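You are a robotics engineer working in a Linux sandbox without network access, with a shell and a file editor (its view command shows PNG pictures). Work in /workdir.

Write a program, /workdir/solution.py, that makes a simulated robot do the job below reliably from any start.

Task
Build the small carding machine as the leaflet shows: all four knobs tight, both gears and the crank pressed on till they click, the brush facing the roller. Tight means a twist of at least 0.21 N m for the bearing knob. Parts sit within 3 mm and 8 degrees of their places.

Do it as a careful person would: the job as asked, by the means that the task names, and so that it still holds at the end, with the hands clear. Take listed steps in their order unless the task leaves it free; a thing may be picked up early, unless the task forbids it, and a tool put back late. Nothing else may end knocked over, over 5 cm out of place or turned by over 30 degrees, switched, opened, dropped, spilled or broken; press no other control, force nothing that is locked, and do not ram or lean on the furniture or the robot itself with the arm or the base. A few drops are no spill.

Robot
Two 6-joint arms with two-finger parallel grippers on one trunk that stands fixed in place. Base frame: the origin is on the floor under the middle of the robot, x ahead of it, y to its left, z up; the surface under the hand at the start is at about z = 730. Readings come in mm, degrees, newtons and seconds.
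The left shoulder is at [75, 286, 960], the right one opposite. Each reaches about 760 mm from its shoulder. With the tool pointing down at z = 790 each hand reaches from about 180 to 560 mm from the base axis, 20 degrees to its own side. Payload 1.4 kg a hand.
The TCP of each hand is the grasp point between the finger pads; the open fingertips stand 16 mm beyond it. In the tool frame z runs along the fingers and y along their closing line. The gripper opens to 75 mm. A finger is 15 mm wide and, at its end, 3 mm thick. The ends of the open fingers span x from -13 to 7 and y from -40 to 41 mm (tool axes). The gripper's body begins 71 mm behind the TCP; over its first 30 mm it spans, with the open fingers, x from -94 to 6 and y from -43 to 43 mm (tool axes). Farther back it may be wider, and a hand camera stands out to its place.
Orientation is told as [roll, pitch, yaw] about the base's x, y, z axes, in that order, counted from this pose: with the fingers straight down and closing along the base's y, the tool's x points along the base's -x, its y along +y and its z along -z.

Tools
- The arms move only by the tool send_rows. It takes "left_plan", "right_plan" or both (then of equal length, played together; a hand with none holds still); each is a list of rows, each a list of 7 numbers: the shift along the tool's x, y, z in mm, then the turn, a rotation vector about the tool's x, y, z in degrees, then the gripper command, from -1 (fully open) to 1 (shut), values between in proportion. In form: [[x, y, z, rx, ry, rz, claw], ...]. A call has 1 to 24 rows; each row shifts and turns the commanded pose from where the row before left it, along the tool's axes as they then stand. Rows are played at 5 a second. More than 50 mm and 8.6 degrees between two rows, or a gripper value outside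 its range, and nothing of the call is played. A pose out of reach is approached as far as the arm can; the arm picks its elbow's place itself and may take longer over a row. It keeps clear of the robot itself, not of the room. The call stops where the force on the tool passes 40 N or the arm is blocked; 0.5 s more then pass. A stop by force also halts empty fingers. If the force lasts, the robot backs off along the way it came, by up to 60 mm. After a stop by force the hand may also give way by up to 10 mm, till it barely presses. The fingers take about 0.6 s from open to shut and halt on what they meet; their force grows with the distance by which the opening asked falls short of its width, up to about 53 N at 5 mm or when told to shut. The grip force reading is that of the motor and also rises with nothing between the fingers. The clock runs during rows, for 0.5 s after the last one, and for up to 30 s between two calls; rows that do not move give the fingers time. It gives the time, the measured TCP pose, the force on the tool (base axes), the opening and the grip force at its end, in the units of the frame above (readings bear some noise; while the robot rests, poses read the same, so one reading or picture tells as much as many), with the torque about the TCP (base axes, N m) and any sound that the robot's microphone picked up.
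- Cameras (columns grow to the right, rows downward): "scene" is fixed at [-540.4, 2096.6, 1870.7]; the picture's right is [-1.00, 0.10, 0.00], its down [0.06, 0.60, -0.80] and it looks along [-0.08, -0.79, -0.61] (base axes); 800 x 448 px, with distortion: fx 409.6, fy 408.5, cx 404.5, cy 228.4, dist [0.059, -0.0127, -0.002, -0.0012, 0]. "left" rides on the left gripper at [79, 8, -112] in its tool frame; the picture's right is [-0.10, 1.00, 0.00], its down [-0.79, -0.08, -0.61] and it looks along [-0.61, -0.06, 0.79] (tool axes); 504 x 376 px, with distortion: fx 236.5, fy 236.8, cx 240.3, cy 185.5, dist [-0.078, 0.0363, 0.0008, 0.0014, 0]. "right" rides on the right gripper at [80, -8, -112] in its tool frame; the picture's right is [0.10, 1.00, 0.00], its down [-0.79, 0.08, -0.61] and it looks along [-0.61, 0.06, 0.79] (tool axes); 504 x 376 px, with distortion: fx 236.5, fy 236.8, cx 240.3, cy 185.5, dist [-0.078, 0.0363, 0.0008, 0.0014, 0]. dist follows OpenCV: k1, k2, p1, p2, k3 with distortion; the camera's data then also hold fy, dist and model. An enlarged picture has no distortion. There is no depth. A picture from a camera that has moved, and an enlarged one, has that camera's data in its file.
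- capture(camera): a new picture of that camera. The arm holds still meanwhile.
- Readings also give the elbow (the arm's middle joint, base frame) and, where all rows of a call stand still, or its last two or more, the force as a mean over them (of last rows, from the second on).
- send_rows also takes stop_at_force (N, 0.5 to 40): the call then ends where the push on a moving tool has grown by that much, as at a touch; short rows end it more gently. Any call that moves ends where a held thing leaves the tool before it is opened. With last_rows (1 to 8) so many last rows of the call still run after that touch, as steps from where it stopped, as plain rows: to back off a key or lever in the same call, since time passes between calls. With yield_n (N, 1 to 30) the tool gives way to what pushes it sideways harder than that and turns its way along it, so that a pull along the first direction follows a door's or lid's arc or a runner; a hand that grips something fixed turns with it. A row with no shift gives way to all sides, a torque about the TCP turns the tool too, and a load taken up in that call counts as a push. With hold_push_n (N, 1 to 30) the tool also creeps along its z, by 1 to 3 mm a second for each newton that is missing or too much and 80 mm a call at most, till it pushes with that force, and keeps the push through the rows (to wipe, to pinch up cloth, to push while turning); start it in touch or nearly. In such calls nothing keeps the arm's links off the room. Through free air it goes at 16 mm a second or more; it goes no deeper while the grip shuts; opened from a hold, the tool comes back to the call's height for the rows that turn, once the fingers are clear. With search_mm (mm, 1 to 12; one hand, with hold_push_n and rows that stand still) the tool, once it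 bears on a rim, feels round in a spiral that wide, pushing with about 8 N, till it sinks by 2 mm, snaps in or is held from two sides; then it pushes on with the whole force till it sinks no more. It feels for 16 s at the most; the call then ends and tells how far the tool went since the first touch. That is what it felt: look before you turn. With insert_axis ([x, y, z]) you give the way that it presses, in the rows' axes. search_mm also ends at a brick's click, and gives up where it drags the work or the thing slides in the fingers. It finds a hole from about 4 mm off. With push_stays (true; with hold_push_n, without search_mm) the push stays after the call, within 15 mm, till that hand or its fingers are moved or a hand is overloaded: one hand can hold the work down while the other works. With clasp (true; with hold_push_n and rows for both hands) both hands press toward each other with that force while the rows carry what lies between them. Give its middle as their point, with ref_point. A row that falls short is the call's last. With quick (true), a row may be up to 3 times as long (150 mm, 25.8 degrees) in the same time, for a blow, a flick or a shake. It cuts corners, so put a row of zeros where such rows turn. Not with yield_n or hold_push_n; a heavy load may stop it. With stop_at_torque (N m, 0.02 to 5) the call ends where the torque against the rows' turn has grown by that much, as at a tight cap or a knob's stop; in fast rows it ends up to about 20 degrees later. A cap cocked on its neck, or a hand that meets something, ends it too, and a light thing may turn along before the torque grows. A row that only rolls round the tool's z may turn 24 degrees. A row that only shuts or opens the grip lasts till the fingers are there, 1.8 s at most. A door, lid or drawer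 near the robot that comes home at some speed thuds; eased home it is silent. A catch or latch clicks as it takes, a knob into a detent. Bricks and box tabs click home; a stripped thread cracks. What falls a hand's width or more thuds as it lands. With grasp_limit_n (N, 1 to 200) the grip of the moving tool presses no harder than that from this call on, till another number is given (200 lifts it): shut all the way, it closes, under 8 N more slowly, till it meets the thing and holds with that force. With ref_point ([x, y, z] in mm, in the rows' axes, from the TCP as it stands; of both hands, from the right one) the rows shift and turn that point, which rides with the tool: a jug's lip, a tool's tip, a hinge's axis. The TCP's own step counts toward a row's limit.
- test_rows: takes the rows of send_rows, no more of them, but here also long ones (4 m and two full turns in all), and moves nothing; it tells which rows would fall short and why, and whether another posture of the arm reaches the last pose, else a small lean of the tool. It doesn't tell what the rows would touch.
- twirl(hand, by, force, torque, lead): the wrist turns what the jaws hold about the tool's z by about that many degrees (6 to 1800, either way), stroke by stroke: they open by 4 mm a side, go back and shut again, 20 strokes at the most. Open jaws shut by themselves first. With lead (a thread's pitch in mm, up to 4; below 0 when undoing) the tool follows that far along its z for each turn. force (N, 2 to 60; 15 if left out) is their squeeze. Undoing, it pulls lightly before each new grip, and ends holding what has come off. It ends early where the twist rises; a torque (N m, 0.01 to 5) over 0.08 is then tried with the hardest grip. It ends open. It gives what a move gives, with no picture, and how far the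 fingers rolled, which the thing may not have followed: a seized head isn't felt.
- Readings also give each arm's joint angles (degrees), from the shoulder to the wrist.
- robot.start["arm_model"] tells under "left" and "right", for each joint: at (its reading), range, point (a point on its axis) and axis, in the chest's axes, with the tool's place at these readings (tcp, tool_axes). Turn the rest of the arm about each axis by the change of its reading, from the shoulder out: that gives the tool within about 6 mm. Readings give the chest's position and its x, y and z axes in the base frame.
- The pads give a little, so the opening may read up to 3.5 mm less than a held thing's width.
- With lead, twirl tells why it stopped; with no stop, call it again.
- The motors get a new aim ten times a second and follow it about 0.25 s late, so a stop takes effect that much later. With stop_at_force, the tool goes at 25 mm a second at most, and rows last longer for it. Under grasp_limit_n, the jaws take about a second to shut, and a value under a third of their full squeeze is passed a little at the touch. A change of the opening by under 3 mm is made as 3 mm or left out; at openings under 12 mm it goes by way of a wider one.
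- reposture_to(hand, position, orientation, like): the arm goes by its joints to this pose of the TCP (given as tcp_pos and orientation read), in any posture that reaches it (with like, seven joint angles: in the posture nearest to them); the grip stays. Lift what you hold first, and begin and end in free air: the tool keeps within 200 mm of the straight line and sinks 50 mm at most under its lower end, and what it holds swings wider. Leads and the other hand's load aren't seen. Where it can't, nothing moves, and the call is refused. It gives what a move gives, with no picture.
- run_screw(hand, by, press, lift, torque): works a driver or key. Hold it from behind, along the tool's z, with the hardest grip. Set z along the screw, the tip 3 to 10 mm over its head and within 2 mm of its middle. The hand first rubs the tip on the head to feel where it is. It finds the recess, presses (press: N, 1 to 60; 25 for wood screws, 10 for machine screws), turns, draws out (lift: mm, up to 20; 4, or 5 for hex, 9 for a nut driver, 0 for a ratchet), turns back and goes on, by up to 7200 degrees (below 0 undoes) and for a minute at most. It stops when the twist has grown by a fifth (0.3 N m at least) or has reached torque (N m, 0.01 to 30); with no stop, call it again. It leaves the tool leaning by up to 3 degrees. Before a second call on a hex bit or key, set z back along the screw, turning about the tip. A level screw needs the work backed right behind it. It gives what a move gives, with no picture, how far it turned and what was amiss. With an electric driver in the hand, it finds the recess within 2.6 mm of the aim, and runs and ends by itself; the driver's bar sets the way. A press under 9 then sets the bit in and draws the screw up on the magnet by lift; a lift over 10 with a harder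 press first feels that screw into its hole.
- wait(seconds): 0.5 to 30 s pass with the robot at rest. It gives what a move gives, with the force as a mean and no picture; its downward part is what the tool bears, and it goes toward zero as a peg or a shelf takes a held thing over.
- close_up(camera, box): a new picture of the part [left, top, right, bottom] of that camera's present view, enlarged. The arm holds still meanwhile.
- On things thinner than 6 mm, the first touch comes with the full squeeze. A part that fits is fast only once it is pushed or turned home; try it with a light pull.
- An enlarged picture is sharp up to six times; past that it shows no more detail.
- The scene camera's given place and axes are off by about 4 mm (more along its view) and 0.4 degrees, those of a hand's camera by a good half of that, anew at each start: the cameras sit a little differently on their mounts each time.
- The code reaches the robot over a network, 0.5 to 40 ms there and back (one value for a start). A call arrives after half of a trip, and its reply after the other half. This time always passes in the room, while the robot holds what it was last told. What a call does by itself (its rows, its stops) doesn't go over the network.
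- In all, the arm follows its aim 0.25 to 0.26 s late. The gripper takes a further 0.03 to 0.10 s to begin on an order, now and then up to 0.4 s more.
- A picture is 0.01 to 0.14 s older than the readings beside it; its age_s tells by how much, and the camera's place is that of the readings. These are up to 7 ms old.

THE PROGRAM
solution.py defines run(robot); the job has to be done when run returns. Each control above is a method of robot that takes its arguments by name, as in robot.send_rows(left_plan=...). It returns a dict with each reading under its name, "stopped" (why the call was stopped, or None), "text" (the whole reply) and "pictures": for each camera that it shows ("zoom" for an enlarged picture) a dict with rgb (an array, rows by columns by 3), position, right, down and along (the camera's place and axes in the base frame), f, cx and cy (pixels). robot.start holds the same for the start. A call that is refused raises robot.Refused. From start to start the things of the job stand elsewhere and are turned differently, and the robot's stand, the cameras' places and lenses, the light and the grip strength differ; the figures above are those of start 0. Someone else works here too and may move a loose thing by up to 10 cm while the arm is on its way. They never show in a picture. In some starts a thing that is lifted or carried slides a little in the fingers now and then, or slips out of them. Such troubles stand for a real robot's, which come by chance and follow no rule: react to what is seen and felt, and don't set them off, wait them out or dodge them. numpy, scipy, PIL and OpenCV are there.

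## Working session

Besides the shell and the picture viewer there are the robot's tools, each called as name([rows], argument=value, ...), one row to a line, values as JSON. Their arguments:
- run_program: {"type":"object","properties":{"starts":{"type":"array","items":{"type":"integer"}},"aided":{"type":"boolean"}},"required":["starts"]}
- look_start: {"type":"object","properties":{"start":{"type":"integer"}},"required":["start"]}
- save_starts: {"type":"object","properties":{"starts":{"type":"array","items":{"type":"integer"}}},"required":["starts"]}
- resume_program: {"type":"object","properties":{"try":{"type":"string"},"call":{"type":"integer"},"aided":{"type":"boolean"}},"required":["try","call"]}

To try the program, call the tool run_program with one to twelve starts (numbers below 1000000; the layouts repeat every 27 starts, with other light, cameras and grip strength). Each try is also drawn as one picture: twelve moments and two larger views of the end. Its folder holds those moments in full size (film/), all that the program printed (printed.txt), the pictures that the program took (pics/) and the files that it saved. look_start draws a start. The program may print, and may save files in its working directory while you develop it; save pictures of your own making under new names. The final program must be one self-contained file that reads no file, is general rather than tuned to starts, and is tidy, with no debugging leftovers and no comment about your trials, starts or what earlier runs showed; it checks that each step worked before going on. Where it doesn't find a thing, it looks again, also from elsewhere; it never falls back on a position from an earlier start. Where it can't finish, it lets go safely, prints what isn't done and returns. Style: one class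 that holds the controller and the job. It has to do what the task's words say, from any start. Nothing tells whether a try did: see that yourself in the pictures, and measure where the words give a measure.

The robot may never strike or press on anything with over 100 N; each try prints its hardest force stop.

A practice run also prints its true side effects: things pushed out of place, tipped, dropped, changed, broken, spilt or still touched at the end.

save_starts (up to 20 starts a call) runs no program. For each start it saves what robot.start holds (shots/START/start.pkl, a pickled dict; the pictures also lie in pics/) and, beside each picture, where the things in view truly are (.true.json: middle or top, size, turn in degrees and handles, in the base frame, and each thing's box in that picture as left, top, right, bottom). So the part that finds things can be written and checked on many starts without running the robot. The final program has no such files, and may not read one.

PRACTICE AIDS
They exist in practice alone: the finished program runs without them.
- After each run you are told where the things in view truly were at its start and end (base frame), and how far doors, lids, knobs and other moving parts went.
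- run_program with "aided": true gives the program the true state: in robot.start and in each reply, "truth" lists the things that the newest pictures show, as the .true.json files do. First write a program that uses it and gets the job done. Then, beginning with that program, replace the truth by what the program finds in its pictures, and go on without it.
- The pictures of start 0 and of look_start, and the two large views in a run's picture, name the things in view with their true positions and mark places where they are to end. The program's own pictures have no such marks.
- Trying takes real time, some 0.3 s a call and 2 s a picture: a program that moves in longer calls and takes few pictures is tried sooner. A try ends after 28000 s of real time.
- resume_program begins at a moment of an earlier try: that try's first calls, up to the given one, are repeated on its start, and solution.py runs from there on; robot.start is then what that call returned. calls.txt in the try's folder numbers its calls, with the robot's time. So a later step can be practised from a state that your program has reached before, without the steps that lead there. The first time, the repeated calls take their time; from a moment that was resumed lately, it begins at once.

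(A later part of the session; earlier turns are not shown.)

```bash
cd /workdir; cat dev/src/i_udrag.py dev/src/j_job.py; cat /tmp/scan18.py
```

```text
    # ------------------------------------------------------------ moving the frame

    def station(self, place):
        """Where the frame should stand for a seat to be in reach; None if it may stay.

        For the parts that lie across the far rail, a distant frame comes as near as the holders let it, with its
        left end first. From the washers on it stands within five centimetres of where it stood.
        """
        bench = self.where(self.bench)
        ahead = (bench @ FRAME_HOME)[0, 3]
        started = any(other.part or other is place for other in self.seats if other.kind == 'washer')
        if place.kind == 'washer' and ahead > 560:
            nearer = np.interp(ahead, (535, 585, 650, 670), (0, 28, 28, 43))
            turn = np.interp(ahead, (650, 670), (0, -11)) if place.home[1, 3] < 0 else 0
        elif max(ahead, self.where(self.frame)[0, 3]) > 510 and not started:
            nearer = np.interp(ahead, (550, 585, 635, 685), (18, 55, 58, 48))
            turn = np.interp(ahead, (550, 585, 635, 685), (8, 14, 24, 36))
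        else:
            return None
        return bench @ nudged(FRAME_HOME, [-nearer, 0, 0, 0, 0, turn])

    def stage(self, place):
        """Bring the frame to its station for a seat, one end at a time, with the loose parts out of its way."""
        goal = self.station(place)
        if goal is None:
            return
        end = None
        for tolerance in (14, 8, 8, 8, 10, 12, 14):
            start = self.where(self.frame)
            misses = (carry(goal, NEAR_STUDS) - carry(start, NEAR_STUDS)) @ goal[:3, 0]
            ways = misses + 0.13 * misses[::-1]
            if np.abs(ways).max() < tolerance:
                return
            sweep = [(self.frame.model, nudged(start, share * difference(start, goal))) for share in (0.35, 0.7, 1.05)]
            for arm in self.arms.values():
                if arm.load:
                    self.put_down(arm.load, keep_off=sweep)
            self.vacate(sweep)
            end = min((abs(way) < tolerance, k == end, abs(way), k) for k, way in enumerate(ways))[-1]
            self.drag(NEAR_STUDS[end], ways[end] * unit(goal[:3, 0] + start[:3, 0]))
            self.find_frame()
        raise Trouble('the frame does not move as it is drawn')

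    def stud_grip(self, stud, way):
        """The hand, and its tool pose on the frame, with which a stud is best drawn along way."""
        grips, options = pose(stud) @ STUD_GRIPS, []
        tools, widths = self.where(self.frame) @ grips, np.full(len(grips), 6.0)
        for hand in SIDE:
            costs = np.maximum(self.hold_costs(hand, tools, widths, 0 * Z, ()),
                               self.hold_costs(hand, shifted(tools, way), widths, -way, self.with_riders(self.frame)))
            for k in np.flatnonzero(np.isfinite(costs)):
                q = self.joints_for(hand, shifted(tools[k], way))[0]
                effort = self.effort(hand, DRAG * unit(way), tools[k, :3, 3] + way, q)
                if slack(self.as_read(hand, q) + 1.5 * effort) > 10:
                    options.append((costs[k] + np.abs(effort).max() / 2 + grips[k, 2, 3] / 8, hand, grips[k]))
        if not options:
            raise Trouble('there is no hold on the frame')
        return min(options, key=lambda option: option[0])[1:]

    def haul(self, hand, way):
        """Draw what the hand grips along way, with as much force as that turns out to need."""
        start = self.where(hand)
        goal, force = shifted(start, way), DRAG * unit(way)
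        line = shifted(start, np.outer(np.linspace(0, 1, int(length(way) / 5) + 3), way))
        rise = np.minimum(np.arange(1, len(line) + 1) / 3, 1)
        for _ in range(4):
            effort = self.effort(hand, force, goal[:3, 3], self.joints_for(hand, goal)[0])
            moving = self.trace(hand, line, np.outer(rise, effort))
            left = (goal - self.where(hand))[:3, 3] * [1, 1, 0]
            if not moving or left @ unit(way) < 4:
                return
            force, line, rise = force + 0.25 * left * min(1, 12 / length(left)), np.array([goal] * 2), np.ones(2)

    def drag(self, stud, way):
        """Take the frame by a stud and draw that end of it along way."""
        frame = self.frame
        hand, grip = self.stud_grip(stud, way)
        self.ready(hand, 6 + SPARE)
        self.travel(hand, self.joints_for(hand, self.where(frame) @ grip @ pose(-BACK_OFF * Z))[0])
        for back in (BACK_OFF, 0):
            self.absorb([self.snap(hand, (self.where(frame) @ grip)[:3, 3] + 70 * CUBE)])
            self.settle(hand, self.where(frame) @ grip @ pose(-back * Z), [12 * Z], 1.5 + back / 10)
        self.fingers(hand, 0)
        start = self.where(hand)
        if self.holds(hand, 6):
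            with contextlib.suppress(Trouble):
                self.haul(hand, way)
            self.ease(hand, self.where(hand))
        pivot = carry(self.where(frame), [stud * [0, -0.7, 0]])[0]
        before, after = (unit((T[:3, 3] - pivot) * [1, 1, 0]) for T in (start, self.where(hand)))
        swing = spin(2, np.degrees(np.arcsin(np.cross(before, after)[2])))
        turned = pose(pivot, swing) @ pose(-pivot) @ self.where(frame)
        self.believe(frame, self.bench, inverse(self.where(self.bench)) @ turned, [5, 4, 0, 0, 0, 3])
        self.fingers(hand, 6 + SPARE)
        self.back_off(hand)


    # ------------------------------------------------------------ the job

    def prepare(self):
        """Find the board, turning the arms to other sides if need be, and then the parts on it."""
        swings = [25, 50, 5]
        while not self.find_bench([self.snap(hand) for hand in SIDE]):
            if not swings:
                raise Trouble('the board is not to be seen')
            swing = swings.pop(0)
            for hand in SIDE:
                with contextlib.suppress(Trouble):
                    self.go_to(hand, self.rest_joints(hand) + swing * np.eye(6)[0])
        for kind in LOOSE:
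            self.add_thing(kind, self.bench, np.eye(4), np.ones(6))
        for hand in SIDE:
            self.rest(hand)
        self.survey()

    def choose(self, place):
        """The part that is in a hand or on the seat already, or else the one that is most easily brought there."""
        parts = [t for t in self.named(place.kind) if not any(t is other.part for other in self.seats)]
        if any(t.lost for t in parts):
            self.survey()
        parts = [t for t in parts if not t.lost]
        if not parts:
            raise Trouble(f'no {place.kind} is to be seen')
        for thing in sorted(parts, key=lambda t: not isinstance(t.parent, str)):
            if len(parts) == 1 or isinstance(thing.parent, str) or length(self.offset(thing, place)).max() < 70:
                return thing
        ends, grips = self.end_costs(parts[0], place), GRIPS[place.kind]
        return min(parts, key=lambda t: min((grips.cost + cost + np.minimum(ends[hand], 30)).min()
                                            for hand, cost in self.start_costs(t).items()))

    def mount(self, place):
        """Fill one seat of the leaflet, starting over after each trouble."""
        self.clicked, self.used_grips = False, []
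        for attempt in range(TRIES):
            self.whim = 2 * attempt * unit(self.random.normal(size=3))
            try:
                if attempt:
                    self.recover(attempt % 3 == 0)
                return self.fit_part(place)
            except SETBACKS as trouble:
                print(f'{place.name}: {trouble}')
        raise Trouble(f'the {place.name} could not be fitted')

    def fit_part(self, place):
        for arm in self.arms.values():
            if arm.load and arm.load.kind != place.kind:
                self.put_down(arm.load)
        self.stage(place)
        if place.axle is not None and not any(arm.load for arm in self.arms.values()):
            self.vacate([(FORECOURT, self.where(self.frame))])
        thing = self.choose(place)
        self.make_sure(thing)
        close = not isinstance(thing.parent, str) and length(self.offset(thing, place)).max() < 7
        if close and not self.is_on(thing, place):
            with contextlib.suppress(Trouble):
                self.review(thing, place, [])
        if not self.is_on(thing, place):
            self.fetch(thing, place)
            self.review(thing, place, self.set_on(thing, place))
        if place.kind == 'knob':
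            self.screw(thing, place)
        if place.axle is not None and not self.clicked:
            self.press(thing, place)
        self.fasten(thing, place)

    def fasten(self, thing, place):
        """Count a part as mounted: from now on it rides on the frame, on its seat."""
        doubt = [0.9, 0.4, 0.2, 0.1, 0.1, 0.3] if 'roller' in place.kind else [0.4, 0.4, 0.2, 0.3, 0.3, 0.3]
        self.believe(thing, self.frame, inverse(self.where(self.frame)) @ self.target(place), doubt)
        place.part = thing

    def withdraw(self, hand):
        """Take a hand back, letting go of all but its load. A load that has gone is looked for below where it was."""
        arm, thing = self.arms[hand], self.arms[hand].load
        if thing and not self.holds(hand, arm.width):
            arm.load, thing.lost, thing.checked = None, True, False
            below = self.heights()(thing.model, self.where(thing)[None], np.ones(1, int))[0]
            self.believe(thing, self.bench, inverse(self.where(self.bench)) @ below, np.ones(6))
        if not arm.load and arm.claw == 1:
            self.fingers(hand, self.opening(hand) + SPARE)
        self.rest(hand)

    def recover(self, afresh):
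        """After a trouble, get the hands clear and look at what was near them; afresh, a held part is laid down too."""
        tools = np.array([self.where(hand)[:3, 3] for hand in SIDE])
        near = [t for t in self.loose_parts() if distance(t.model, carry(inverse(self.where(t)), tools)).min() < 80]
        for hand in SIDE:
            with contextlib.suppress(Trouble):
                self.withdraw(hand)
        self.find_frame()
        for thing in near:
            thing.checked = False
            self.make_sure(thing)
        for arm in self.arms.values():
            if arm.load and afresh:
                self.put_down(arm.load)

    def check(self):
        """Look the machine over. A seat whose part only rests on it, and has gone, counts as empty again."""
        self.match(self.find_frame(), self.with_riders(self.frame))
        for place in self.seats:
            thing = place.part
            if place.kind in ('chute', 'pick', 'brush') and thing.mass > 10 and thing.support < 0.4:
                place.part, thing.checked = None, False
                self.make_sure(thing)
                if self.is_on(thing, place):
                    self.fasten(thing, place)

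    def clear_away(self):
        """Lay down whatever is still held and take both hands back."""
        for hand, arm in self.arms.items():
            for _ in range(3):
                with contextlib.suppress(*SETBACKS):
                    self.withdraw(hand)
                    if arm.load:
                        self.put_down(arm.load)
                        self.rest(hand)

    def build(self):
        """Work through the leaflet, and tell what came of it."""
        try:
            self.prepare()
            for _ in range(2):
                for place in self.seats:
                    if place.part is None:
                        self.mount(place)
                self.check()
                if all(place.part for place in self.seats):
                    break
        except SETBACKS as trouble:
            print(f'Stopped: {trouble}.')
        self.clear_away()
        missing = [place.name for place in self.seats if place.part is None]
        print('Not done: ' + ', '.join(missing) if missing else 'The carding machine is built.')


def run(robot):
    CardingMachineBuilder(robot).build()

from t24 import *
b=off('067_start153/cp_large_gear.pkl')
for dx,dy in ((-44,0),(-44,8),(-38,0),(-38,8),(-32,8)):
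  for yaw in (-8,-6,-4,-2,0,2,4):
    b.frame.local=nudged(FRAME_HOME,[dx,dy,0,0,0,yaw]);out=[]
    for k in (15,17,19):
        place=b.seats[k];thing=b.named(place.kind)[0];g=GRIPS[place.kind]
        out.append('%s '%place.name[:7]+' '.join('%.0f'%min((b.seat_costs(h,thing,place,g.tool,g.width,gr)+g.cost).min() for h in SIDE) for gr in (0,3)))
    print(dx,dy,yaw,' | '.join(out),flush=True)
```

```bash
cd /workdir; cat dev/src/c_kit2.py dev/src/h_planning.py
```

```text
# ---------------------------------------------------------------- grips and seats

SPARE = 10  # by so much the fingers stand wider than the part before and after a grip
BACK_OFF = 32  # from so far behind the grip the hand comes in
HOVER = 12  # so far short of the first touch a part is lined up with its seat
KNOB_OPENING = 42  # the fingers swing back round a knob at this width
LEAST_RISE = {'large roller': 42, 'small roller': 25}  # by so much the drums rise to be well out of their cradles
PITCH = 1.0  # of the studs' thread
TWIST = 0.35  # N m at which a knob is left; it is tight from 0.21 on
FEEL = 2.5  # N with which a part feels for its seat
STRADDLE = 12  # the fingers' width when they press a part along an axle
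HOLD_DOWN = 25  # N with which one hand holds the frame down while the other presses
PUSHES = (27, 33)  # N with which a part is pressed on, till it clicks
DRAG = 6  # N with which a hand starts to draw one end of the frame
HANDOVER = 8  # what passing a part from hand to hand costs when grips are compared
TOO_COSTLY = 60  # from this cost on, a part is rather laid down nearer first
LEANS = np.array([0, -8, 8, -16, 16, -24, 24])  # a distant part is taken askew, and rights itself between the fingers


def pinch(spot, axis, width, depths, cost=0.0, both_ways=False, aside=0):
    """Grips that close along a coordinate axis on a spot, from all round.

    In the tool frame the spot lies at x = aside and z = one of the depths.
    """
    square = np.roll(np.eye(3), axis - 1, 0)
    return [(pose(spot, square @ spin(1, pitch) @ spin(2, roll)) @ pose([-aside, 0, -depth]), width,
             cost + 0.3 * (depth - depths[0]))
            for pitch in range(0, 360, 10) for roll in (0, 180)[:1 + both_ways] for depth in depths]


def askew(tools, lean):
    """Tool poses leaned toward one finger, about the middle of the pads."""
    return tools @ pose(8 * Z, spin(0, lean)) @ pose(-8 * Z)


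def make_grips(kind, turns, *pinches):
    """All grips on a part. Those that differ only by one of the part's own symmetries form a family."""
    model = MODELS[kind]
    tool, width, cost = map(np.array, zip(*itertools.chain(*pinches)))
    centres = carry(tool, hand_centres(width + 5))
    gap = distance(model, centres.reshape(-1, 3)).reshape(len(tool), -1) - HAND_SPHERES[:, 3]
    fits, count = np.flatnonzero(gap.min(1) > 1), len(turns)
    return SimpleNamespace(tool=(turns[:, None] @ tool[fits]).reshape(-1, 4, 4), width=np.tile(width[fits], count),
                           cost=np.tile(cost[fits], count), turns=turns)


def symmetries(axis, step, flip=None):
    """Turns about an axis, and also upside down about the point flip."""
    turns = pose(R=spin(axis, np.arange(0, 360, step)))
    if flip is None:
        return turns
    return np.concatenate([turns, turns @ pose(flip, spin((axis + 1) % 3, 180)) @ inverse(pose(flip))])


def bar_grips(kind, height):
    places = [(0, 0, 18), (25, 0, 18), (55, 0, 18), (80, 0, 18), (0, 2, height), (65, 2, height), (88, 2, height)]
    return make_grips(kind, symmetries(2, 180), *[pinch((0, y, 0), axis, width, (11.5, 15), (y / 45) ** 2, True)
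                                                  for y, axis, width in places])


GRIPS = {
    'block': bar_grips('block', 16),
    'cap': bar_grips('cap', 14),
    'chute': make_grips('chute', symmetries(2, 180),
                        *[pinch((0, y, 13), 0, 52, (10,), y / 40, True) for y in (0, 22, 44)],
                        *[pinch((24, y, 15), 0, 4, (12,), 3, True) for y in (-25, 0, 25)]),
    'small roller': make_grips('small roller', symmetries(0, 20),
                               pinch((0, 0, 0), 1, 48.5, (4, 8), 2),
                               *[pinch((0, 0, r), 0, 60, (8,), 0, True) for r in (13.5, 16)]),
    'large roller': make_grips('large roller', symmetries(0, 20),
                               *[pinch((0, 0, r), 0, 54, (8,), 0, True) for r in (24, 36)]),
    'washer': make_grips('washer', symmetries(2, 20, 2 * Z),
                         pinch((0, 0, 2), 1, 21.8, (11, 13, 15)),
                         *[pinch((0, 0, 2), 1, 21.8, (15.5,), 7, aside=x) for x in (-6, 6)]),
    'knob': make_grips('knob', symmetries(2, 15),
                       pinch((0, 0, 27), 1, 28, (8, 12)), pinch((0, 0, 9), 1, 14.6, (10,), 4),
                       pinch((0, 0, 16.5), 2, 33, (10,), 5)[:1], pinch((0, 0, 16.5), 2, 33, (14,), 6)[:1]),
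    'large gear': make_grips('large gear', symmetries(0, 20, 0 * Z),
                             pinch((0, 0, 36), 0, 10, (8,)), pinch((0, 0, 48), 0, 10, (8,), 1)),
    'small gear': make_grips('small gear', symmetries(0, 20, 0 * Z),
                             pinch((0, 0, 0), 1, 43, (10, 13)), pinch((0, 0, 15), 0, 10, (10,))),
    'crank': make_grips('crank', symmetries(0, 360),
                        pinch((0, 0, 0), 1, 23, (11, 13), 0, True), pinch((-1, 0, 32), 1, 13.4, (10,), 0, True),
                        pinch((-1, 0, 32), 0, 7.5, (8,), 1, True),
                        *[pinch((x, 0, 55.5), axis, 16.4, (10,), 2, True) for x in (-20, -30) for axis in (1, 2)]),
    'pick': make_grips('pick', symmetries(2, 15),
                       pinch((0, 0, 36), 1, 14.2, (6, 11)), pinch((0, 0, 16), 1, 14.2, (6, 11), 1)),
    'brush': make_grips('brush', symmetries(2, 360),
                        *[pinch((0, 0, z), 0, 48, (8, 12), 0, True) for z in (14, 38)],
                        *[pinch((x, 0, 42), 1, 15.7, (10,), 2, True) for x in (-14, 0, 14)],
                        *[pinch((0, 0, -14), axis, 10.6, (10,), 9, True) for axis in (0, 1)]),
}

# The frame is drawn along the board by its near studs.
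NEAR_STUDS = np.array([[-40, 108, 0], [-40, -108, 0.0]])
STUD_GRIPS = np.array([turn @ tool for turn in symmetries(2, 20) for z in (88, 108)
                       for tool, _, _ in pinch((0, 0, z), 1, 6, (12,))])


def seat(name, kind, place, entry, spots, way=Z, turn=np.eye(3), rest=0, axle=None, hover=HOVER):
    """A part's place on the frame. Its spots meet the frame when it is still entry short of there, along way."""
    return SimpleNamespace(name=name, kind=kind, home=pose(place, turn), entry=entry, way=way, rest=rest, axle=axle,
                           hover=hover, spots=np.array(spots, float), part=None)


def leaflet():
    """The seats in the order in which they are filled."""
    rails = {'far': 40, 'near': -40}
    studs = {f'{rail} {end}': (x, y) for end, y in (('left', 108), ('right', -108)) for rail, x in rails.items()}
    return [
        seat('feed chute', 'chute', (0, 122.5, 48), 9, [(0, -27.5, 0), (0, 27.5, 0)]),
        *[seat(f'{rail} block', 'block', (x, 0, 74), 47, [(0, -108, -8), (0, 108, -8)]) for rail, x in rails.items()],
        seat('large roller', 'large roller', (0, -40.5, 82), 6, [(-40, 0, -5), (40, 0, -5)], hover=54),
        seat('small roller', 'small roller', (0, 40.5, 82), 6, [(-40, 0, -5), (40, 0, -5)], hover=26),
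        *[seat(f'{rail} cap', 'cap', (x, 0, 89), 31, [(0, -108, -7), (0, 108, -7)]) for rail, x in rails.items()],
        *[seat(f'{stud} washer', 'washer', (*at, 96), 17, [(0, 0, 0)]) for stud, at in studs.items()],
        *[seat(f'{stud} knob', 'knob', (*at, 100), 13, [(0, 0, 0)], rest=6) for stud, at in sorted(studs.items())],
        seat('large gear', 'large gear', (-59, 40.5, 82), 10.5, [(5, 0, 0)], -X, rest=3.5, axle=4),
        seat('small gear', 'small gear', (-59, -40.5, 82), 24, [(5, 0, 0)], -X, rest=13, axle=3),
        seat('crank', 'crank', (-71, -40.5, 82), 13, [(6, 0, 0)], -X, spin(0, 180), rest=3.5, axle=3),
        seat('pick', 'pick', (42, 172, 74), 50, [(0, 0, -50)]),
        seat('brush', 'brush', (0, -130, 62), 26, [(0, 0, -26)]),
    ]

    # ------------------------------------------------------------ choosing grips

    def hold_costs(self, hand, tools, widths, way, without, grace=0):
        """What it costs to stand at each tool pose, to back off from it, and to draw the part out along way.

        With grace, that many millimetres less of room will do.
        """
        stages = np.stack([tools, tools @ pose(-BACK_OFF * Z), shifted(tools, way / 2), shifted(tools, way)])
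        q, room = self.joints_for(hand, stages)
        room, costs = room.min(0) + grace, np.full(len(tools), np.inf)
        body = carry(tools, [[-44, 0, -110]])[:, 0]
        left = np.flatnonzero((room > 9) & (body[:, 2] > self.where(self.bench)[2, 3] + 25))
        gap = np.full(len(tools), np.inf)
        for stage in q:
            if len(left):
                found = self.clearance(hand, stage[left], widths[left] + SPARE, without, beyond=9) + grace
                gap[left] = np.minimum(gap[left], found)
                left = left[found > 0.5]
        if len(left):
            sight = carry(tools[left], np.linspace(self.arms[hand].mount[:3, 3], 10 * Z, 12)[:-2])
            hidden = self.gaps(sight, 0.0, without) < 2
            hidden |= distance(TRUNK, sight.reshape(-1, 3)).reshape(len(left), -1).min(1) < 15
            costs[left] = strain(room[left]) + 4 * np.exp(-gap[left] / 2.5) + 1.5 * (1 + tools[left, 2, 2]) + 6 * hidden
            costs[left] += self.dislike(tools[left])
        return costs

    def dislike(self, tools):
        """A cost of tool poses that changes with each attempt, so that a choice that failed is not made again."""
        again = sum(12 * np.exp(-np.square((tools - used) / [0.4, 0.4, 0.4, 15]).sum((-1, -2)))
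                    for used in self.used_grips)
        return again + length(self.whim) + unit(tools[..., :3, 2] + 0.7 * tools[..., :3, 0]) @ self.whim

    def way_out(self, thing):
        """The shift that frees a part from its seat or from what stands round it."""
        T, frame = self.where(thing), self.where(self.frame)
        for place in (place for place in self.seats if place.kind == thing.kind):
            short, aside = self.offset(thing, place)
            if short.min() < place.entry and aside.max() < 4:
                return frame[:3, :3] @ place.way * (place.entry - short.min() + place.hover)
        rises = np.arange(LEAST_RISE.get(thing.kind, 15), 80, 10)
        free = self.gaps(carry(shifted(T, np.outer(rises, Z)), thing.model.cloud), 0.0, [thing]) > 8
        return rises[free.argmax()] * Z

    def target(self, place, short=0.0):
        """Where a part belongs when it is short of its seat; gears and crank go by their roller as it lies."""
        goal = shifted(place.home, short * place.way)
        if place.axle is None:
            return self.where(self.frame) @ goal
        roller = self.seats[place.axle]
        return self.where(roller.part) @ inverse(roller.home) @ goal

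    def offset(self, thing, place):
        """How far the spots of a part are short of its seat, and how far to the side of it."""
        on_frame = place.home @ inverse(self.target(place)) @ self.where(thing) @ GRIPS[thing.kind].turns
        miss = carry(on_frame, place.spots) - carry(place.home, place.spots)
        miss = miss[length(miss).max(1).argmin()]
        short = miss @ place.way
        return short, length(miss - np.outer(short, place.way))

    def seat_costs(self, hand, thing, place, tools, widths, grace=0):
        """What it costs to bring a part to its seat with each of the grips."""
        way = self.where(self.frame)[:3, :3] @ place.way * (place.entry - place.rest + place.hover)
        return self.hold_costs(hand, self.target(place, place.rest) @ tools, widths, way, [thing], grace)

    def end_costs(self, thing, place):
        """For each hand and grip, the cost at the seat of the best grip of that family."""
        grips, costs = GRIPS[thing.kind], {}
        for hand in SIDE:
            each = self.seat_costs(hand, thing, place, grips.tool, grips.width)
            costs[hand] = np.tile(each.reshape(len(grips.turns), -1).min(0), len(grips.turns))
        return costs

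    def lean_costs(self, hand, thing, tools, widths, leans, without=()):
        """Costs (lean, grip) of taking a part up from where it lies.

        They are higher where a finger would graze it, or a roller would right itself sideways and jam in its cradle.
        """
        T, way, costs = self.where(thing), self.way_out(thing), []
        for lean in leans:
            leaned, wide = askew(tools, lean), widths + abs(lean) / 3
            cost = self.hold_costs(hand, T @ leaned, wide, way, [thing, *without]) + abs(lean) / 2
            cost += np.abs(lean * (T @ tools)[:, 2, 0]) * (thing.kind in LEAST_RISE)
            fit = np.flatnonzero(np.isfinite(cost) & (lean != 0))
            for back in (0, BACK_OFF / 2, BACK_OFF) if len(fit) else ():
                centres = carry(leaned[fit] @ pose(-back * Z), hand_centres(wide[fit] + SPARE))
                gaps = distance(thing.model, centres.reshape(-1, 3)).reshape(len(fit), -1) - HAND_SPHERES[:, 3]
                cost[fit] += np.where(gaps.min(1) > -4, np.clip(2 - gaps.min(1), 0, 5), np.inf)
            costs.append(cost)
        return np.array(costs)

    def start_costs(self, thing, without=()):
        """For each hand and grip, the cost of taking a part up; askew, if there is no good square grip."""
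        grips = GRIPS[thing.kind]
        for leans in (LEANS[:1], LEANS):
            costs = {hand: self.lean_costs(hand, thing, grips.tool, grips.width, leans, without).min(0)
                     for hand in SIDE}
            if min((grips.cost + cost).min() for cost in costs.values()) < 10:
                break
        return costs

    def meeting_poses(self, thing, count):
        """Poses in the free air between the arms at which a part might change hands."""
        places = self.random.uniform([260, -110, 890], [420, 110, 1000], (count, 3))
        return pose(places, Rotation.random(count, self.random).as_matrix()) @ pose(-thing.model.centre)

    def meeting_costs(self, hand, poses, tools):
        """Costs (pose, grip) of holding a part in the air with each of the grips."""
        held = poses[:, None] @ tools
        q, room = self.joints_for(hand, held @ pose(-BACK_OFF * Z))
        room = np.minimum(room, self.joints_for(hand, held)[1])
        crossing, folding = SIDE[hand] * held[..., 1, 2], np.maximum(q[..., 2] - 145, 0) / 3
        fit = (room > 15) & (held[..., 2, 2] < 0.35) & (crossing < 0.3)
        return np.where(fit, strain(np.maximum(room, 15)) + crossing + folding + 1, np.inf)

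    @staticmethod
    def hands_apart(tools, widths, other_tools, other_widths):
        """The room between two hands on one part, open or shut, for each pair of grips."""
        tips = HAND_SPHERES[:, 3] < 7
        radii = HAND_SPHERES[:, 3] + 0.06 * (14 - HAND_SPHERES[:, 2])
        radii = np.r_[radii, radii[tips]]
        own, others = (carry(T, np.concatenate([hand_centres(w + SPARE), hand_centres(w - 2)[:, tips]], 1))
                       for T, w in ((tools, widths), (other_tools, other_widths)))
        nearest = ((cdist(centres, others.reshape(-1, 3)) - radii[:, None]).min(0) for centres in own)
        return np.array([(gaps.reshape(len(others), -1) - radii).min(1) for gaps in nearest])

    def plan(self, thing, starts, ends):
        """The cheapest run of holds (hand, tool pose on the part, width) that brings a part to its seat, if any."""
        grips, nodes = GRIPS[thing.kind], {}
        for hand in SIDE:
            noise = self.random.uniform(0, 3, len(grips.cost))
            ranks = [np.argsort(grips.cost + cost + noise)[:count]
                     for cost, count in ((starts[hand], 45), (ends[hand], 60), (noise, 45))]
            chosen = np.unique(np.concatenate(ranks + [[(grips.cost + starts[hand] + ends[hand]).argmin()]]))
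            nodes[hand] = SimpleNamespace(tool=grips.tool[chosen], width=grips.width[chosen], cost=grips.cost[chosen],
                                          start=starts[hand][chosen], end=ends[hand][chosen])
        if isinstance(thing.parent, str):
            own, width = nodes[thing.parent], self.arms[thing.parent].width
            own.tool[0], own.width[0], own.cost[0], own.start[0] = inverse(thing.local), width, 0, 0
            own.end[0] = ends['held']
        runs = {hand: [(cost, [(hand, k)]) for k, cost in enumerate(n.cost + n.start)] for hand, n in nodes.items()}
        best, links = (TOO_COSTLY, []), None
        for handovers in range(3):
            done = [(cost + end, run) for hand in SIDE for (cost, run), end in zip(runs[hand], nodes[hand].end)]
            best = min([best] + done, key=lambda item: item[0])
            if best[0] < (handovers + 1) * (HANDOVER + 4) or handovers == 2:
                break
            links = links or self.links(thing, nodes)
            totals = {hand: np.array([cost for cost, _ in runs[OTHER[hand]]])[:, None] + links[hand] for hand in SIDE}
            runs = {hand: [(totals[hand][i, k] + nodes[hand].cost[k], runs[OTHER[hand]][i][1] + [(hand, k)])
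                           for k, i in enumerate(totals[hand].argmin(0))] for hand in SIDE}
        return [SimpleNamespace(hand=hand, tool=nodes[hand].tool[k], width=nodes[hand].width[k], cost=best[0])
                for hand, k in best[1]]

    def links(self, thing, nodes):
        """For each taking hand, the cost (giver's grip, taker's grip) of a handover."""
        left, right, poses = nodes['left'], nodes['right'], self.meeting_poses(thing, 1500)
        effort = np.full((len(left.tool), len(right.tool)), np.inf)
        for a, b in zip(self.meeting_costs('left', poses, left.tool), self.meeting_costs('right', poses, right.tool)):
            effort = np.minimum(effort, a[:, None] + b)
        apart = self.hands_apart(left.tool, left.width, right.tool, right.width)
        cost = np.where(apart > 3, HANDOVER + effort + 12 * np.exp(-np.abs(apart) / 3), np.inf)
        return {'right': cost, 'left': cost.T}
```

```bash
cd /workdir; cat dev/src/i_handling.py dev/src/i_tpress.py
```

```text
    # ------------------------------------------------------------ handling a part

    def views_of(self, thing, hands, spots=()):
        """From each camera, a view of a thing with its surroundings and enlarged ones of the spots it can see."""
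        T, views = self.where(thing), []
        for hand in hands:
            views.append(self.snap(hand, carry(T, thing.model.centre + (thing.model.extent + 25) * CUBE)))
            for spot in spots:
                pixel = self.project(views[-1], carry(inverse(self.camera(hand)), [spot]))
                if length(thing.model.extent) > 40 and self.in_view(views[-1], pixel)[0]:
                    views.insert(0, self.snap(hand, spot + 20 * CUBE))
        return views

    def holds(self, hand, width, lean=0):
        return max(width - 7.5, 0.35 * width) < self.opening(hand) < width + 3 + abs(lean) / 2

    def watch(self, thing, hands, spots=()):
        """Measure anew how a held part sits in the fingers, and how it stands to what is round it.

        How far a small part is from the hand's own camera is only taken from the other one.
        """
        hand = thing.parent
        if not self.holds(hand, self.arms[hand].width):
            raise Trouble(f'the {thing.kind} has left the fingers')
        views = self.views_of(thing, hands, spots)
        aside = sum(line.worth.sum() for line in self.gather([v for v in views if v.hand != hand], [thing], 5))
        blind = unit(self.arms[hand].mount[:3, 3] - 10 * Z) * (aside < 10 and length(thing.model.extent) < 40)
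        if not self.confirm(thing, views, SLIP, pivot=10 * Z, blind=blind):
            raise Trouble(f'the {thing.kind} is not seen in the fingers')

    def grasp(self, thing, hold):
        """Take a part from the other hand, or take it up from where it lies."""
        hand, giver = hold.hand, thing.parent if isinstance(thing.parent, str) else None
        arm, spot, planned = self.arms[hand], [10 * Z], self.where(thing)
        lean = 0
        if not giver:
            lean = LEANS[self.lean_costs(hand, thing, hold.tool[None], np.array([hold.width]), LEANS).argmin()]
        tool, wide = askew(hold.tool, lean), hold.width + SPARE + abs(lean) / 3
        self.used_grips.append(planned @ tool)
        self.ready(hand, wide)
        self.travel(hand, self.joints_for(hand, planned @ tool @ pose(-BACK_OFF * Z))[0])
        for back in (BACK_OFF, 0):
            self.settle(hand, self.where(thing) @ tool @ pose(-back * Z), spot, 1 + back / 10)
            if giver:
                self.watch(thing, SIDE)
            elif back:
                seen = self.confirm(thing, self.views_of(thing, [hand]), [2, 2, 0.5, 1, 1, 1])
                if not seen or length(difference(planned, self.where(thing))) > 12:
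                    thing.checked, thing.left_at = False, None
                    raise Trouble(f'the {thing.kind} is not where it was')
            else:
                self.loosen(thing, [0.5] * 6)
                self.absorb(self.views_of(thing, [hand]))
        self.settle(hand, self.where(thing) @ tool, spot, 1.0)
        self.fingers(hand, 0)
        if not self.holds(hand, hold.width, lean):
            self.fingers(hand, wide)
            self.back_off(hand)
            thing.checked = False
            raise Trouble(f'the grip on the {thing.kind} missed')
        way, held = self.way_out(thing), inverse(self.where(hand)) @ self.where(thing) @ hold.tool
        squared = pose(held[:3, 3] * [1, 0, 1], turning(np.degrees(np.cross(held[:3, 1], Y))) @ held[:3, :3])
        self.believe(thing, hand, squared @ inverse(hold.tool), [0.1] * 6)
        self.loosen(thing, [0.5, 0.4, 0.5 + abs(lean) / 5, 0.8, 1, 0.8], 10 * Z)
        arm.load, arm.width, thing.left_at = thing, hold.width, None
        if giver:
            self.arms[giver].load = None
            self.fingers(giver, self.arms[giver].width + SPARE)
            self.back_off(giver)
        else:
            self.draw_out(thing, way + abs(lean) / 3 * Z)
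        self.watch(thing, SIDE if giver else [hand])

    def draw_out(self, thing, way):
        """Shift a part that was just gripped along way. If it does not come, it is put back."""
        hand = thing.parent
        start = self.where(hand)
        self.glide(hand, shifted(start, way), 5)
        if (shifted(start, way) - self.where(hand))[:3, 3] @ unit(way) > 18 + 4 * WEIGHTS[thing.kind]:
            self.glide(hand, start, 5)
            self.release(thing, self.bench)
            thing.checked = False
            raise Trouble(f'the {thing.kind} is stuck')

    def back_off(self, hand):
        self.glide(hand, self.where(hand) @ pose(-BACK_OFF * Z))

    def release(self, thing, parent):
        """Open the fingers and draw the hand back; the part then rides on parent."""
        hand = thing.parent
        self.believe(thing, parent, inverse(self.where(parent)) @ self.where(thing), [1, 1, 2, 2, 2, 1])
        self.arms[hand].load, thing.left_at = None, (parent, thing.local)
        self.fingers(hand, self.arms[hand].width + SPARE)
        self.back_off(hand)

    def free_spots(self, model, sides, keep_off):
        """Poses at which a part can lie flat with room round it, also off the (model, pose) pairs in keep_off."""
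        bench, set_down, count = self.where(self.bench), self.heights(), 6000
        R = spin(2, self.random.uniform(0, 360, count)) @ sides[self.random.integers(len(sides), size=count)]
        places = carry(bench, self.random.uniform([-160, -540, 0], [160, 640, 0], (count, 3)))
        poses = set_down(model, pose(places, R) @ pose(-model.centre), np.zeros(count, int))
        x, y, _ = np.abs(np.moveaxis(carry(inverse(bench) @ poses, model.cloud[::3]), -1, 0))
        poses = poses[(x < 162).all(1) & ((y < 437).all(1) | (y > 440).all(1))]
        for shift in [0 * X, *spin(2, np.arange(0, 360, 45)) @ (20 * X)]:
            piled = set_down(model, shifted(poses, shift), np.ones(len(poses), int))
            poses = poses[piled[:, 2, 3] < poses[:, 2, 3] + 1]
        return poses[self.room_off(model, poses, keep_off) > 26]

    @staticmethod
    def room_off(model, poses, keep_off):
        """How far a part at each of some poses stays from all the (model, pose) pairs in keep_off."""
        gaps = np.full(len(poses), np.inf)
        for other, T in keep_off:
            points = carry(inverse(T) @ poses, model.cloud[::3])
            gaps = np.minimum(gaps, distance(other, points.reshape(-1, 3)).reshape(points.shape[:2]).min(1))
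        return gaps

    def vacate(self, keep_off):
        """Lay aside the loose parts that are in the way of the (model, pose) pairs in keep_off."""
        for thing in self.loose_parts():
            in_the_way = self.room_off(thing.model, self.where(thing)[None], keep_off)[0] < 14
            if in_the_way and not self.relocate(thing, keep_off):
                self.uncover(thing, keep_off)
                self.relocate(thing, keep_off)

    def loose_parts(self):
        return [t for t in self.things if t.kind in LOOSE and t.parent is self.bench and not t.lost]

    def landings(self, thing, side, keep_off):
        """Free spots on which a hand can lay its part, and their costs; if possible, such that the part lies steady."""
        hand, model, square = thing.parent, thing.model, Rotation.create_group('O').as_matrix()
        square = square[np.argsort(-(square[:, 2] @ self.where(thing)[2, :3]) - 0.9 * stands(model, square))[:12]]
        choices = [square, Rotation.random(2000, self.random).as_matrix()]
        if side is not None:
            choices.insert(0 if stands(model, side[None])[0] else 1, side[None])
        for sides in choices:
            poses = self.free_spots(model, sides, keep_off)
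            for grace in (-3, 0, 3):
                widths = np.full(len(poses), self.arms[hand].width)
                costs = self.hold_costs(hand, poses @ inverse(thing.local), widths, 40 * Z, [thing], grace)
                if np.isfinite(costs).any():
                    return poses[np.isfinite(costs)], costs[np.isfinite(costs)]
        raise Trouble(f'there is no free spot for the {thing.kind}')

    def put_down(self, thing, side=None, keep_off=()):
        """Lay a held part on a free spot in easy reach, on the given side or else little turned."""
        hand = thing.parent
        poses, costs = self.landings(thing, side, keep_off)
        costs += 25 * np.exp(-self.gaps(carry(poses, thing.model.cloud), 0.0, [thing, self.bench], 50.0) / 10)
        costs += 10 * ~stands(thing.model, poses[:, :3, :3]) + 3 * (1 - poses[:, 2, 2])
        costs += np.abs(poses[:, 0, 3] - 420) / 40
        costs += length(difference(poses @ inverse(thing.local), self.where(hand)[None])) / 150
        costs += 4 * (self.room_off(thing.model, poses, [(FORECOURT, self.where(self.frame))]) < 14)
        goal = poses[costs.argmin()]
        self.travel(hand, self.joints_for(hand, shifted(goal, 25 * Z) @ inverse(thing.local))[0])
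        with contextlib.suppress(Trouble):
            self.watch(thing, [hand])
            middle = carry(thing.local, [thing.model.centre])
            self.settle(hand, shifted(goal, 14 * Z) @ inverse(thing.local), middle, 2.5)
        with contextlib.suppress(Trouble):
            self.glide(hand, shifted(goal, -2 * Z) @ inverse(thing.local), 3)
        self.release(thing, self.bench)
        thing.checked = False
        self.make_sure(thing)

    def relocate(self, thing, keep_off=()):
        """Take a part up with the easiest grip, if there is any, and lay it down elsewhere on the same side."""
        self.make_sure(thing)
        grips, starts, side = GRIPS[thing.kind], self.start_costs(thing), self.where(thing)[:3, :3]
        hand = min(SIDE, key=lambda hand: (grips.cost + starts[hand]).min())
        best = (grips.cost + starts[hand]).argmin()
        if np.isinf(starts[hand][best]):
            return False
        self.grasp(thing, SimpleNamespace(hand=hand, tool=grips.tool[best], width=grips.width[best]))
        self.put_down(thing, side, keep_off)
        return True

    def uncover(self, thing, keep_off=()):
        """Make room for the fingers round a part by laying aside the loose parts that keep them from it."""
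        T = self.where(thing)
        keep_off = [(ELBOW_ROOM, pose(T[:3, 3])), (thing.model, T), *keep_off]
        near = sorted((t for t in self.loose_parts() if t is not thing), key=lambda t: self.gap_between(t, thing))
        for count in range(1, min(len(near), 3) + 1):
            if any(np.isfinite(costs).any() for costs in self.start_costs(thing, near[:count]).values()):
                moved = [self.relocate(t, keep_off) for t in near[:count]]
                if any(moved):
                    return
        thing.checked = False
        raise Trouble(f'the {thing.kind} is out of reach')

    def gap_between(self, thing, other):
        return self.room_off(thing.model, self.where(thing)[None], [(other.model, self.where(other))])[0]

    def hand_over(self, thing, hold):
        """Pass a part to the other hand in the given grip. Gives False if the hands have no place to meet for that."""
        giver, taker, options = thing.parent, hold.hand, []
        poses, own = self.meeting_poses(thing, 12000), inverse(thing.local)
        cost = (self.meeting_costs(giver, poses, own[None]) + self.meeting_costs(taker, poses, hold.tool[None]))[:, 0]
        cost += np.maximum(self.where(self.bench)[0, 3] - 150 - poses[:, 0, 3], 0) / 25
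        fit = np.flatnonzero(np.isfinite(cost))
        for hand, tool in ((giver, own), (taker, hold.tool)) if len(fit) else ():
            cost[fit] += np.maximum(self.misreading(hand, poses[fit] @ tool) - 42, 0) / 2
        for k in fit[np.argsort(cost[fit])[:60]]:
            q = self.joints_for(giver, poses[k] @ own)[0]
            taking = self.joints_for(taker, poses[k] @ hold.tool @ pose(np.outer([0, -BACK_OFF], Z)))[0]
            centres, radii = self.arm_shape(giver, q)
            room = min(self.clearance(giver, q[None], with_load=True)[0], self.clearance(taker, taking).min(),
                       self.arms_gap(*self.arm_shape(taker, taking), centres[radii > 20], radii[radii > 20]).min() + 10)
            if room > 25:
                centres, radii = self.read_shape(giver, q)
                seeming = self.arms_gap(*self.read_shape(taker, taking), centres[radii > 9], radii[radii > 9]).min()
                options.append((cost[k] + max(12 - seeming, 0) / 2, q))
                if seeming > 12:
                    break
        if options:
            self.rest(taker)
            self.travel(giver, min(options, key=lambda option: option[0])[1])
            self.grasp(thing, hold)
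        return bool(options)

    def fetch(self, thing, place):
        """Get a part into a hand, in a grip with which it can be put on its seat."""
        grips, ends = GRIPS[thing.kind], self.end_costs(thing, place)
        if all(np.isinf(costs).all() for costs in ends.values()):
            raise Trouble(f'the place of the {place.name} is out of reach')
        if isinstance(thing.parent, str):
            self.watch(thing, [thing.parent])
        for count in range(10):
            hand = thing.parent
            if not isinstance(hand, str):
                self.make_sure(thing)
                holds = self.plan(thing, self.start_costs(thing), ends)
                if holds:
                    self.grasp(thing, holds[0])
                elif not self.relocate(thing):
                    self.uncover(thing)
                continue
            turned = grips.turns @ inverse(thing.local)
            costs = self.seat_costs(hand, thing, place, turned, np.full(len(turned), self.arms[hand].width), 2)
            ends['held'] = costs.min()
            holds = self.plan(thing, {side: np.full(len(grips.cost), np.inf) for side in SIDE}, ends)
            if len(holds) == 1:
                thing.local = inverse(turned[costs.argmin()])
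                return
            if not holds or not self.hand_over(thing, holds[1]) and count % 5 == 4:
                self.put_down(thing)
        raise Trouble(f'there is no good grip on the {thing.kind}')

    def post_watcher(self, thing, spots, way):
        """Bring the free hand's camera to where it sees the spots from another side. Gives the cameras to use."""
        hand = thing.parent
        points = (spots[:, None] + 9 * CUBE).reshape(-1, 3)
        sight = unit(points.mean(0) - self.camera(hand)[:3, 3])
        for q in self.viewpoints(OTHER[hand], points, (230, 300, 380, 470), [self.frame], [sight, -Z], way)[:4]:
            with contextlib.suppress(Trouble):
                self.go_to(OTHER[hand], q)
                return list(SIDE)
        return [hand]

    def engage(self, thing, place):
        """Line a held part up with its seat and feel it in by a few millimetres. Gives the cameras that see it."""
        hand, way = thing.parent, self.where(self.frame)[:3, :3] @ place.way
        bite = min(place.entry - place.rest + 2, 9)

        def tool(short):
            return self.target(place, short) @ inverse(thing.local)

        def spots():
            return carry(self.target(place, place.entry), place.spots)

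        for _ in range(3):
            held = thing.local
            self.travel(hand, self.joints_for(hand, tool(place.entry + place.hover))[0])
            hands = self.post_watcher(thing, np.r_[spots(), carry(self.where(thing), place.spots)], way)
            self.watch(thing, hands)
            if length(difference(held, thing.local)[3:]) < 14:
                break
        if self.frame.support < 0.42 and not self.frame.checked:
            raise Trouble('the frame is not where it was')
        for _ in range(5):
            if place.hover > HOVER:
                self.settle(hand, tool(place.entry + place.hover - 4), carry(thing.local, place.spots), 1.8, way)
                self.watch(thing, hands)
                self.settle(hand, tool(place.entry + place.hover - 8), carry(thing.local, place.spots), 1.2, way)
            self.settle(hand, tool(place.entry + 8), carry(thing.local, place.spots), 1.8, way)
            self.watch(thing, hands, spots())
            self.settle(hand, tool(place.entry + 1), carry(thing.local, place.spots), 0.8, way, (4.5, 2))
            bottom = tool(place.entry - bite)
            self.glide(hand, bottom, 2.5)
            for radius in (1.5, 3):
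                if (self.where(hand) - bottom)[:3, 3] @ way > bite - 4.5:
                    self.stir(hand, tool(place.entry - 2), way, radius, spots().mean(0), FEEL)
                    self.glide(hand, bottom, 2.5)
            self.watch(thing, hands)
            short, aside = self.offset(thing, place)
            if short.max() < place.entry - 2.5 and aside.max() < 2.5:
                return hands
            self.glide(hand, tool(place.entry + place.hover))
        raise Trouble(f'the {thing.kind} does not go in')

    def stir(self, hand, goal, way, radius, point, force):
        """Circle about a pose in a spiral that opens and closes again, bearing lightly against way at a point."""
        across, rows = unit(np.cross(way, [0.1, 1, 0.1])), np.arange(20)[:, None]
        angle, size = rows * 2 * np.pi / 6.5, radius * np.interp(rows, (0, 7, 15, 19), (0.4, 1, 1, 0))
        self.trace(hand, shifted(goal, size * (np.cos(angle) * across + np.sin(angle) * np.cross(way, across))),
                   np.interp(rows, (0, 2, 17, 19), (0.3, 1, 1, 0)) * self.effort(hand, -force * way, point))

    def set_on(self, thing, place):
        """Put a held part on its seat and let go."""
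        hand = thing.parent
        hands = self.engage(thing, place)
        way = self.where(self.frame)[:3, :3] @ place.way
        bottom = self.target(place, place.rest - 2) @ inverse(thing.local)
        self.glide(hand, bottom, 4)
        if (self.where(hand) - bottom)[:3, 3] @ way > 5 or place.axle is not None:
            self.stir(hand, bottom, way, 1.2, carry(self.where(thing), place.spots).mean(0), 2 * FEEL)
        self.release(thing, self.frame)
        self.loosen(self.frame, BUDGE / 2)
        self.frame.checked = False
        return hands

    def review(self, thing, place, hands):
        """See whether a part that was let go stayed where the fingers left it or settled on its seat.

        Unless the cameras of hands both show it there, closer views from two new sides decide.
        """
        views = self.views_of(thing, hands)
        thing.lost = True
        self.absorb(views)
        left = self.where(thing)
        short = 0 if place.axle is None else self.offset(thing, place)[0][0]
        doubt = [1, 1, 1.5, 2, 2, 1] if place.axle is None else [1, 1, 1.5, 4, 6, 2]
        for closer in (False, True):
            views = self.look_twice(thing, carry(left, thing.model.cloud), []) if closer else views
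            trials = [self.try_pose(thing, T, views, doubt) for T in (left, self.target(place, short))]
            best = max(trials, key=lambda trial: trial.evidence)
            self.restore(best.state)
            upright = self.is_upright(thing, best, views)
            seated = best.support > LIKELY and upright and self.is_on(thing, place)
            if seated and best.parallax > 0.35:
                return
        if not upright:
            thing.left_at = None
        if not seated:
            thing.checked = False
            raise Trouble(f'the {place.name} is not seen to sit right')

    def is_upright(self, thing, trial, views):
        """Whether a part that could also stand on its seat upside down is seen to be the right way up."""
        if thing.kind == 'block':
            return self.notch_evidence(thing, trial.pose, views) > 4
        return thing.kind != 'brush' or self.best_guise(thing, trial, views) is trial

    def is_on(self, thing, place):
        """Whether a part sits on its seat, or far enough on it to be screwed or pressed home."""
        short, aside = self.offset(thing, place)
        allowed = place.entry - 3 if place.rest else 2.6
        return not isinstance(thing.parent, str) and np.abs(short).max() < allowed and aside.max() < 2.5



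    # ------------------------------------------------------------ pressing

    def bearings(self, hand, face, force, run=0.0, moving=()):
        """Tool poses on a face (z outward) whose fingertips bear on it either side of its middle, with their costs.

        The face gives way by run, and the things in moving go with it.
        """
        around, tilt = grid(np.arange(0, 360, 15), np.arange(-45, 46, 15))
        tips = np.c_[-6 * np.sign(tilt), 0 * tilt, 16 + 0 * tilt]
        tools = pose(R=spin(2, around) @ spin(1, 180 + tilt)) @ pose(-tips)
        near, way, widths = face @ pose(7 * Z) @ tools, face[:3, 2], np.full(len(tools), STRADDLE - SPARE)
        costs = np.maximum(self.hold_costs(hand, near, widths, 7 * way, ()),
                           self.hold_costs(hand, shifted(near, -(run + 3) * way), widths, 10 * way, moving))
        options = []
        for k in np.flatnonzero(np.isfinite(costs)):
            q = self.joints_for(hand, near[k])[0]
            effort = self.effort(hand, -force * way, face[:3, 3], q)
            room = slack(self.as_read(hand, q) + effort)
            if room > 3:
                shapes = self.arm_shape(hand, q, STRADDLE), self.read_shape(hand, q, STRADDLE, effort)
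                cost = costs[k] + np.abs(effort).max() / 1.5 + 40 / room
                options.append(SimpleNamespace(hand=hand, tool=tools[k], tip=tips[k], cost=cost, shapes=shapes))
        return sorted(options, key=lambda option: option.cost)[:30]

    def pair_of_bearings(self, top, thing, hub, run):
        """The best way for one hand to bear down on the face top while the other pushes on the face hub of a thing."""
        options = []
        for hand in SIDE:
            pushes = self.bearings(OTHER[hand], hub, PUSHES[0], run, [thing])
            for down, push in itertools.product(self.bearings(hand, top, HOLD_DOWN), pushes):
                true, seeming = (self.arms_gap(a[0][None], a[1], *b)[0] for a, b in zip(down.shapes, push.shapes))
                if true > 28:
                    options.append((down.cost + push.cost + max(25 - seeming, 0) / 2, down, push))
        if not options:
            raise Trouble('there is no room for both hands to press')
        return min(options, key=lambda option: option[0])[1:]

    def bear(self, bearing, face, newtons):
        """The poses to command for a hand to push on a face, with one force for each row."""
        q = self.joints_for(bearing.hand, face @ bearing.tool)[0]
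        efforts = np.outer(newtons, self.effort(bearing.hand, -face[:3, 2], face[:3, 3]))
        return forward(bearing.hand, self.aim_for(bearing.hand, q) + efforts)[0]

    def press(self, thing, place):
        """Push a part along its axle till it clicks, while the other hand holds the frame down by the nearest knob."""
        short = self.offset(thing, place)[0][0]
        knob = min((other for other in self.seats if other.kind == 'knob'),
                   key=lambda other: length(other.home[:3, 3] - place.home[:3, 3]))

        def top():
            return self.where(knob.part) @ pose(33 * Z)

        def hub(out=short):
            return self.target(place, out) @ pose(-place.spots[0], spin(1, -90))

        down, push = self.pair_of_bearings(top(), thing, hub(), short)
        self.rest(push.hand)
        for bearing, face in ((down, top), (push, hub)):
            self.ready(bearing.hand, STRADDLE)
            self.go_to(bearing.hand, self.joints_for(bearing.hand, face() @ pose(14 * Z) @ bearing.tool)[0])
            self.absorb(self.views_of(thing, [bearing.hand]))
        for bearing, face in ((down, top), (push, hub)):
            self.settle(bearing.hand, face() @ bearing.tool, [bearing.tip], 1.2, face()[:3, 2], (6, 3))
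        try:
            for force in PUSHES:
                self.glide(push.hand, hub(2) @ push.tool, 3)
                holding = np.interp(range(24), (-1, 5, 17, 23), (0, HOLD_DOWN, HOLD_DOWN, 0))
                pushing = np.interp(range(24), (4, 11, 12, 19), (0, force, force, 0))
                self.send({down.hand: self.bear(down, top(), holding), push.hand: self.bear(push, hub(2), pushing)})
                if self.clicked:
                    return
            raise Trouble(f'the {place.name} does not click')
        finally:
            for bearing, face in ((push, hub), (down, top)):
                self.ease(bearing.hand, face() @ pose(14 * Z) @ bearing.tool)
            self.loosen(self.frame, BUDGE)
```

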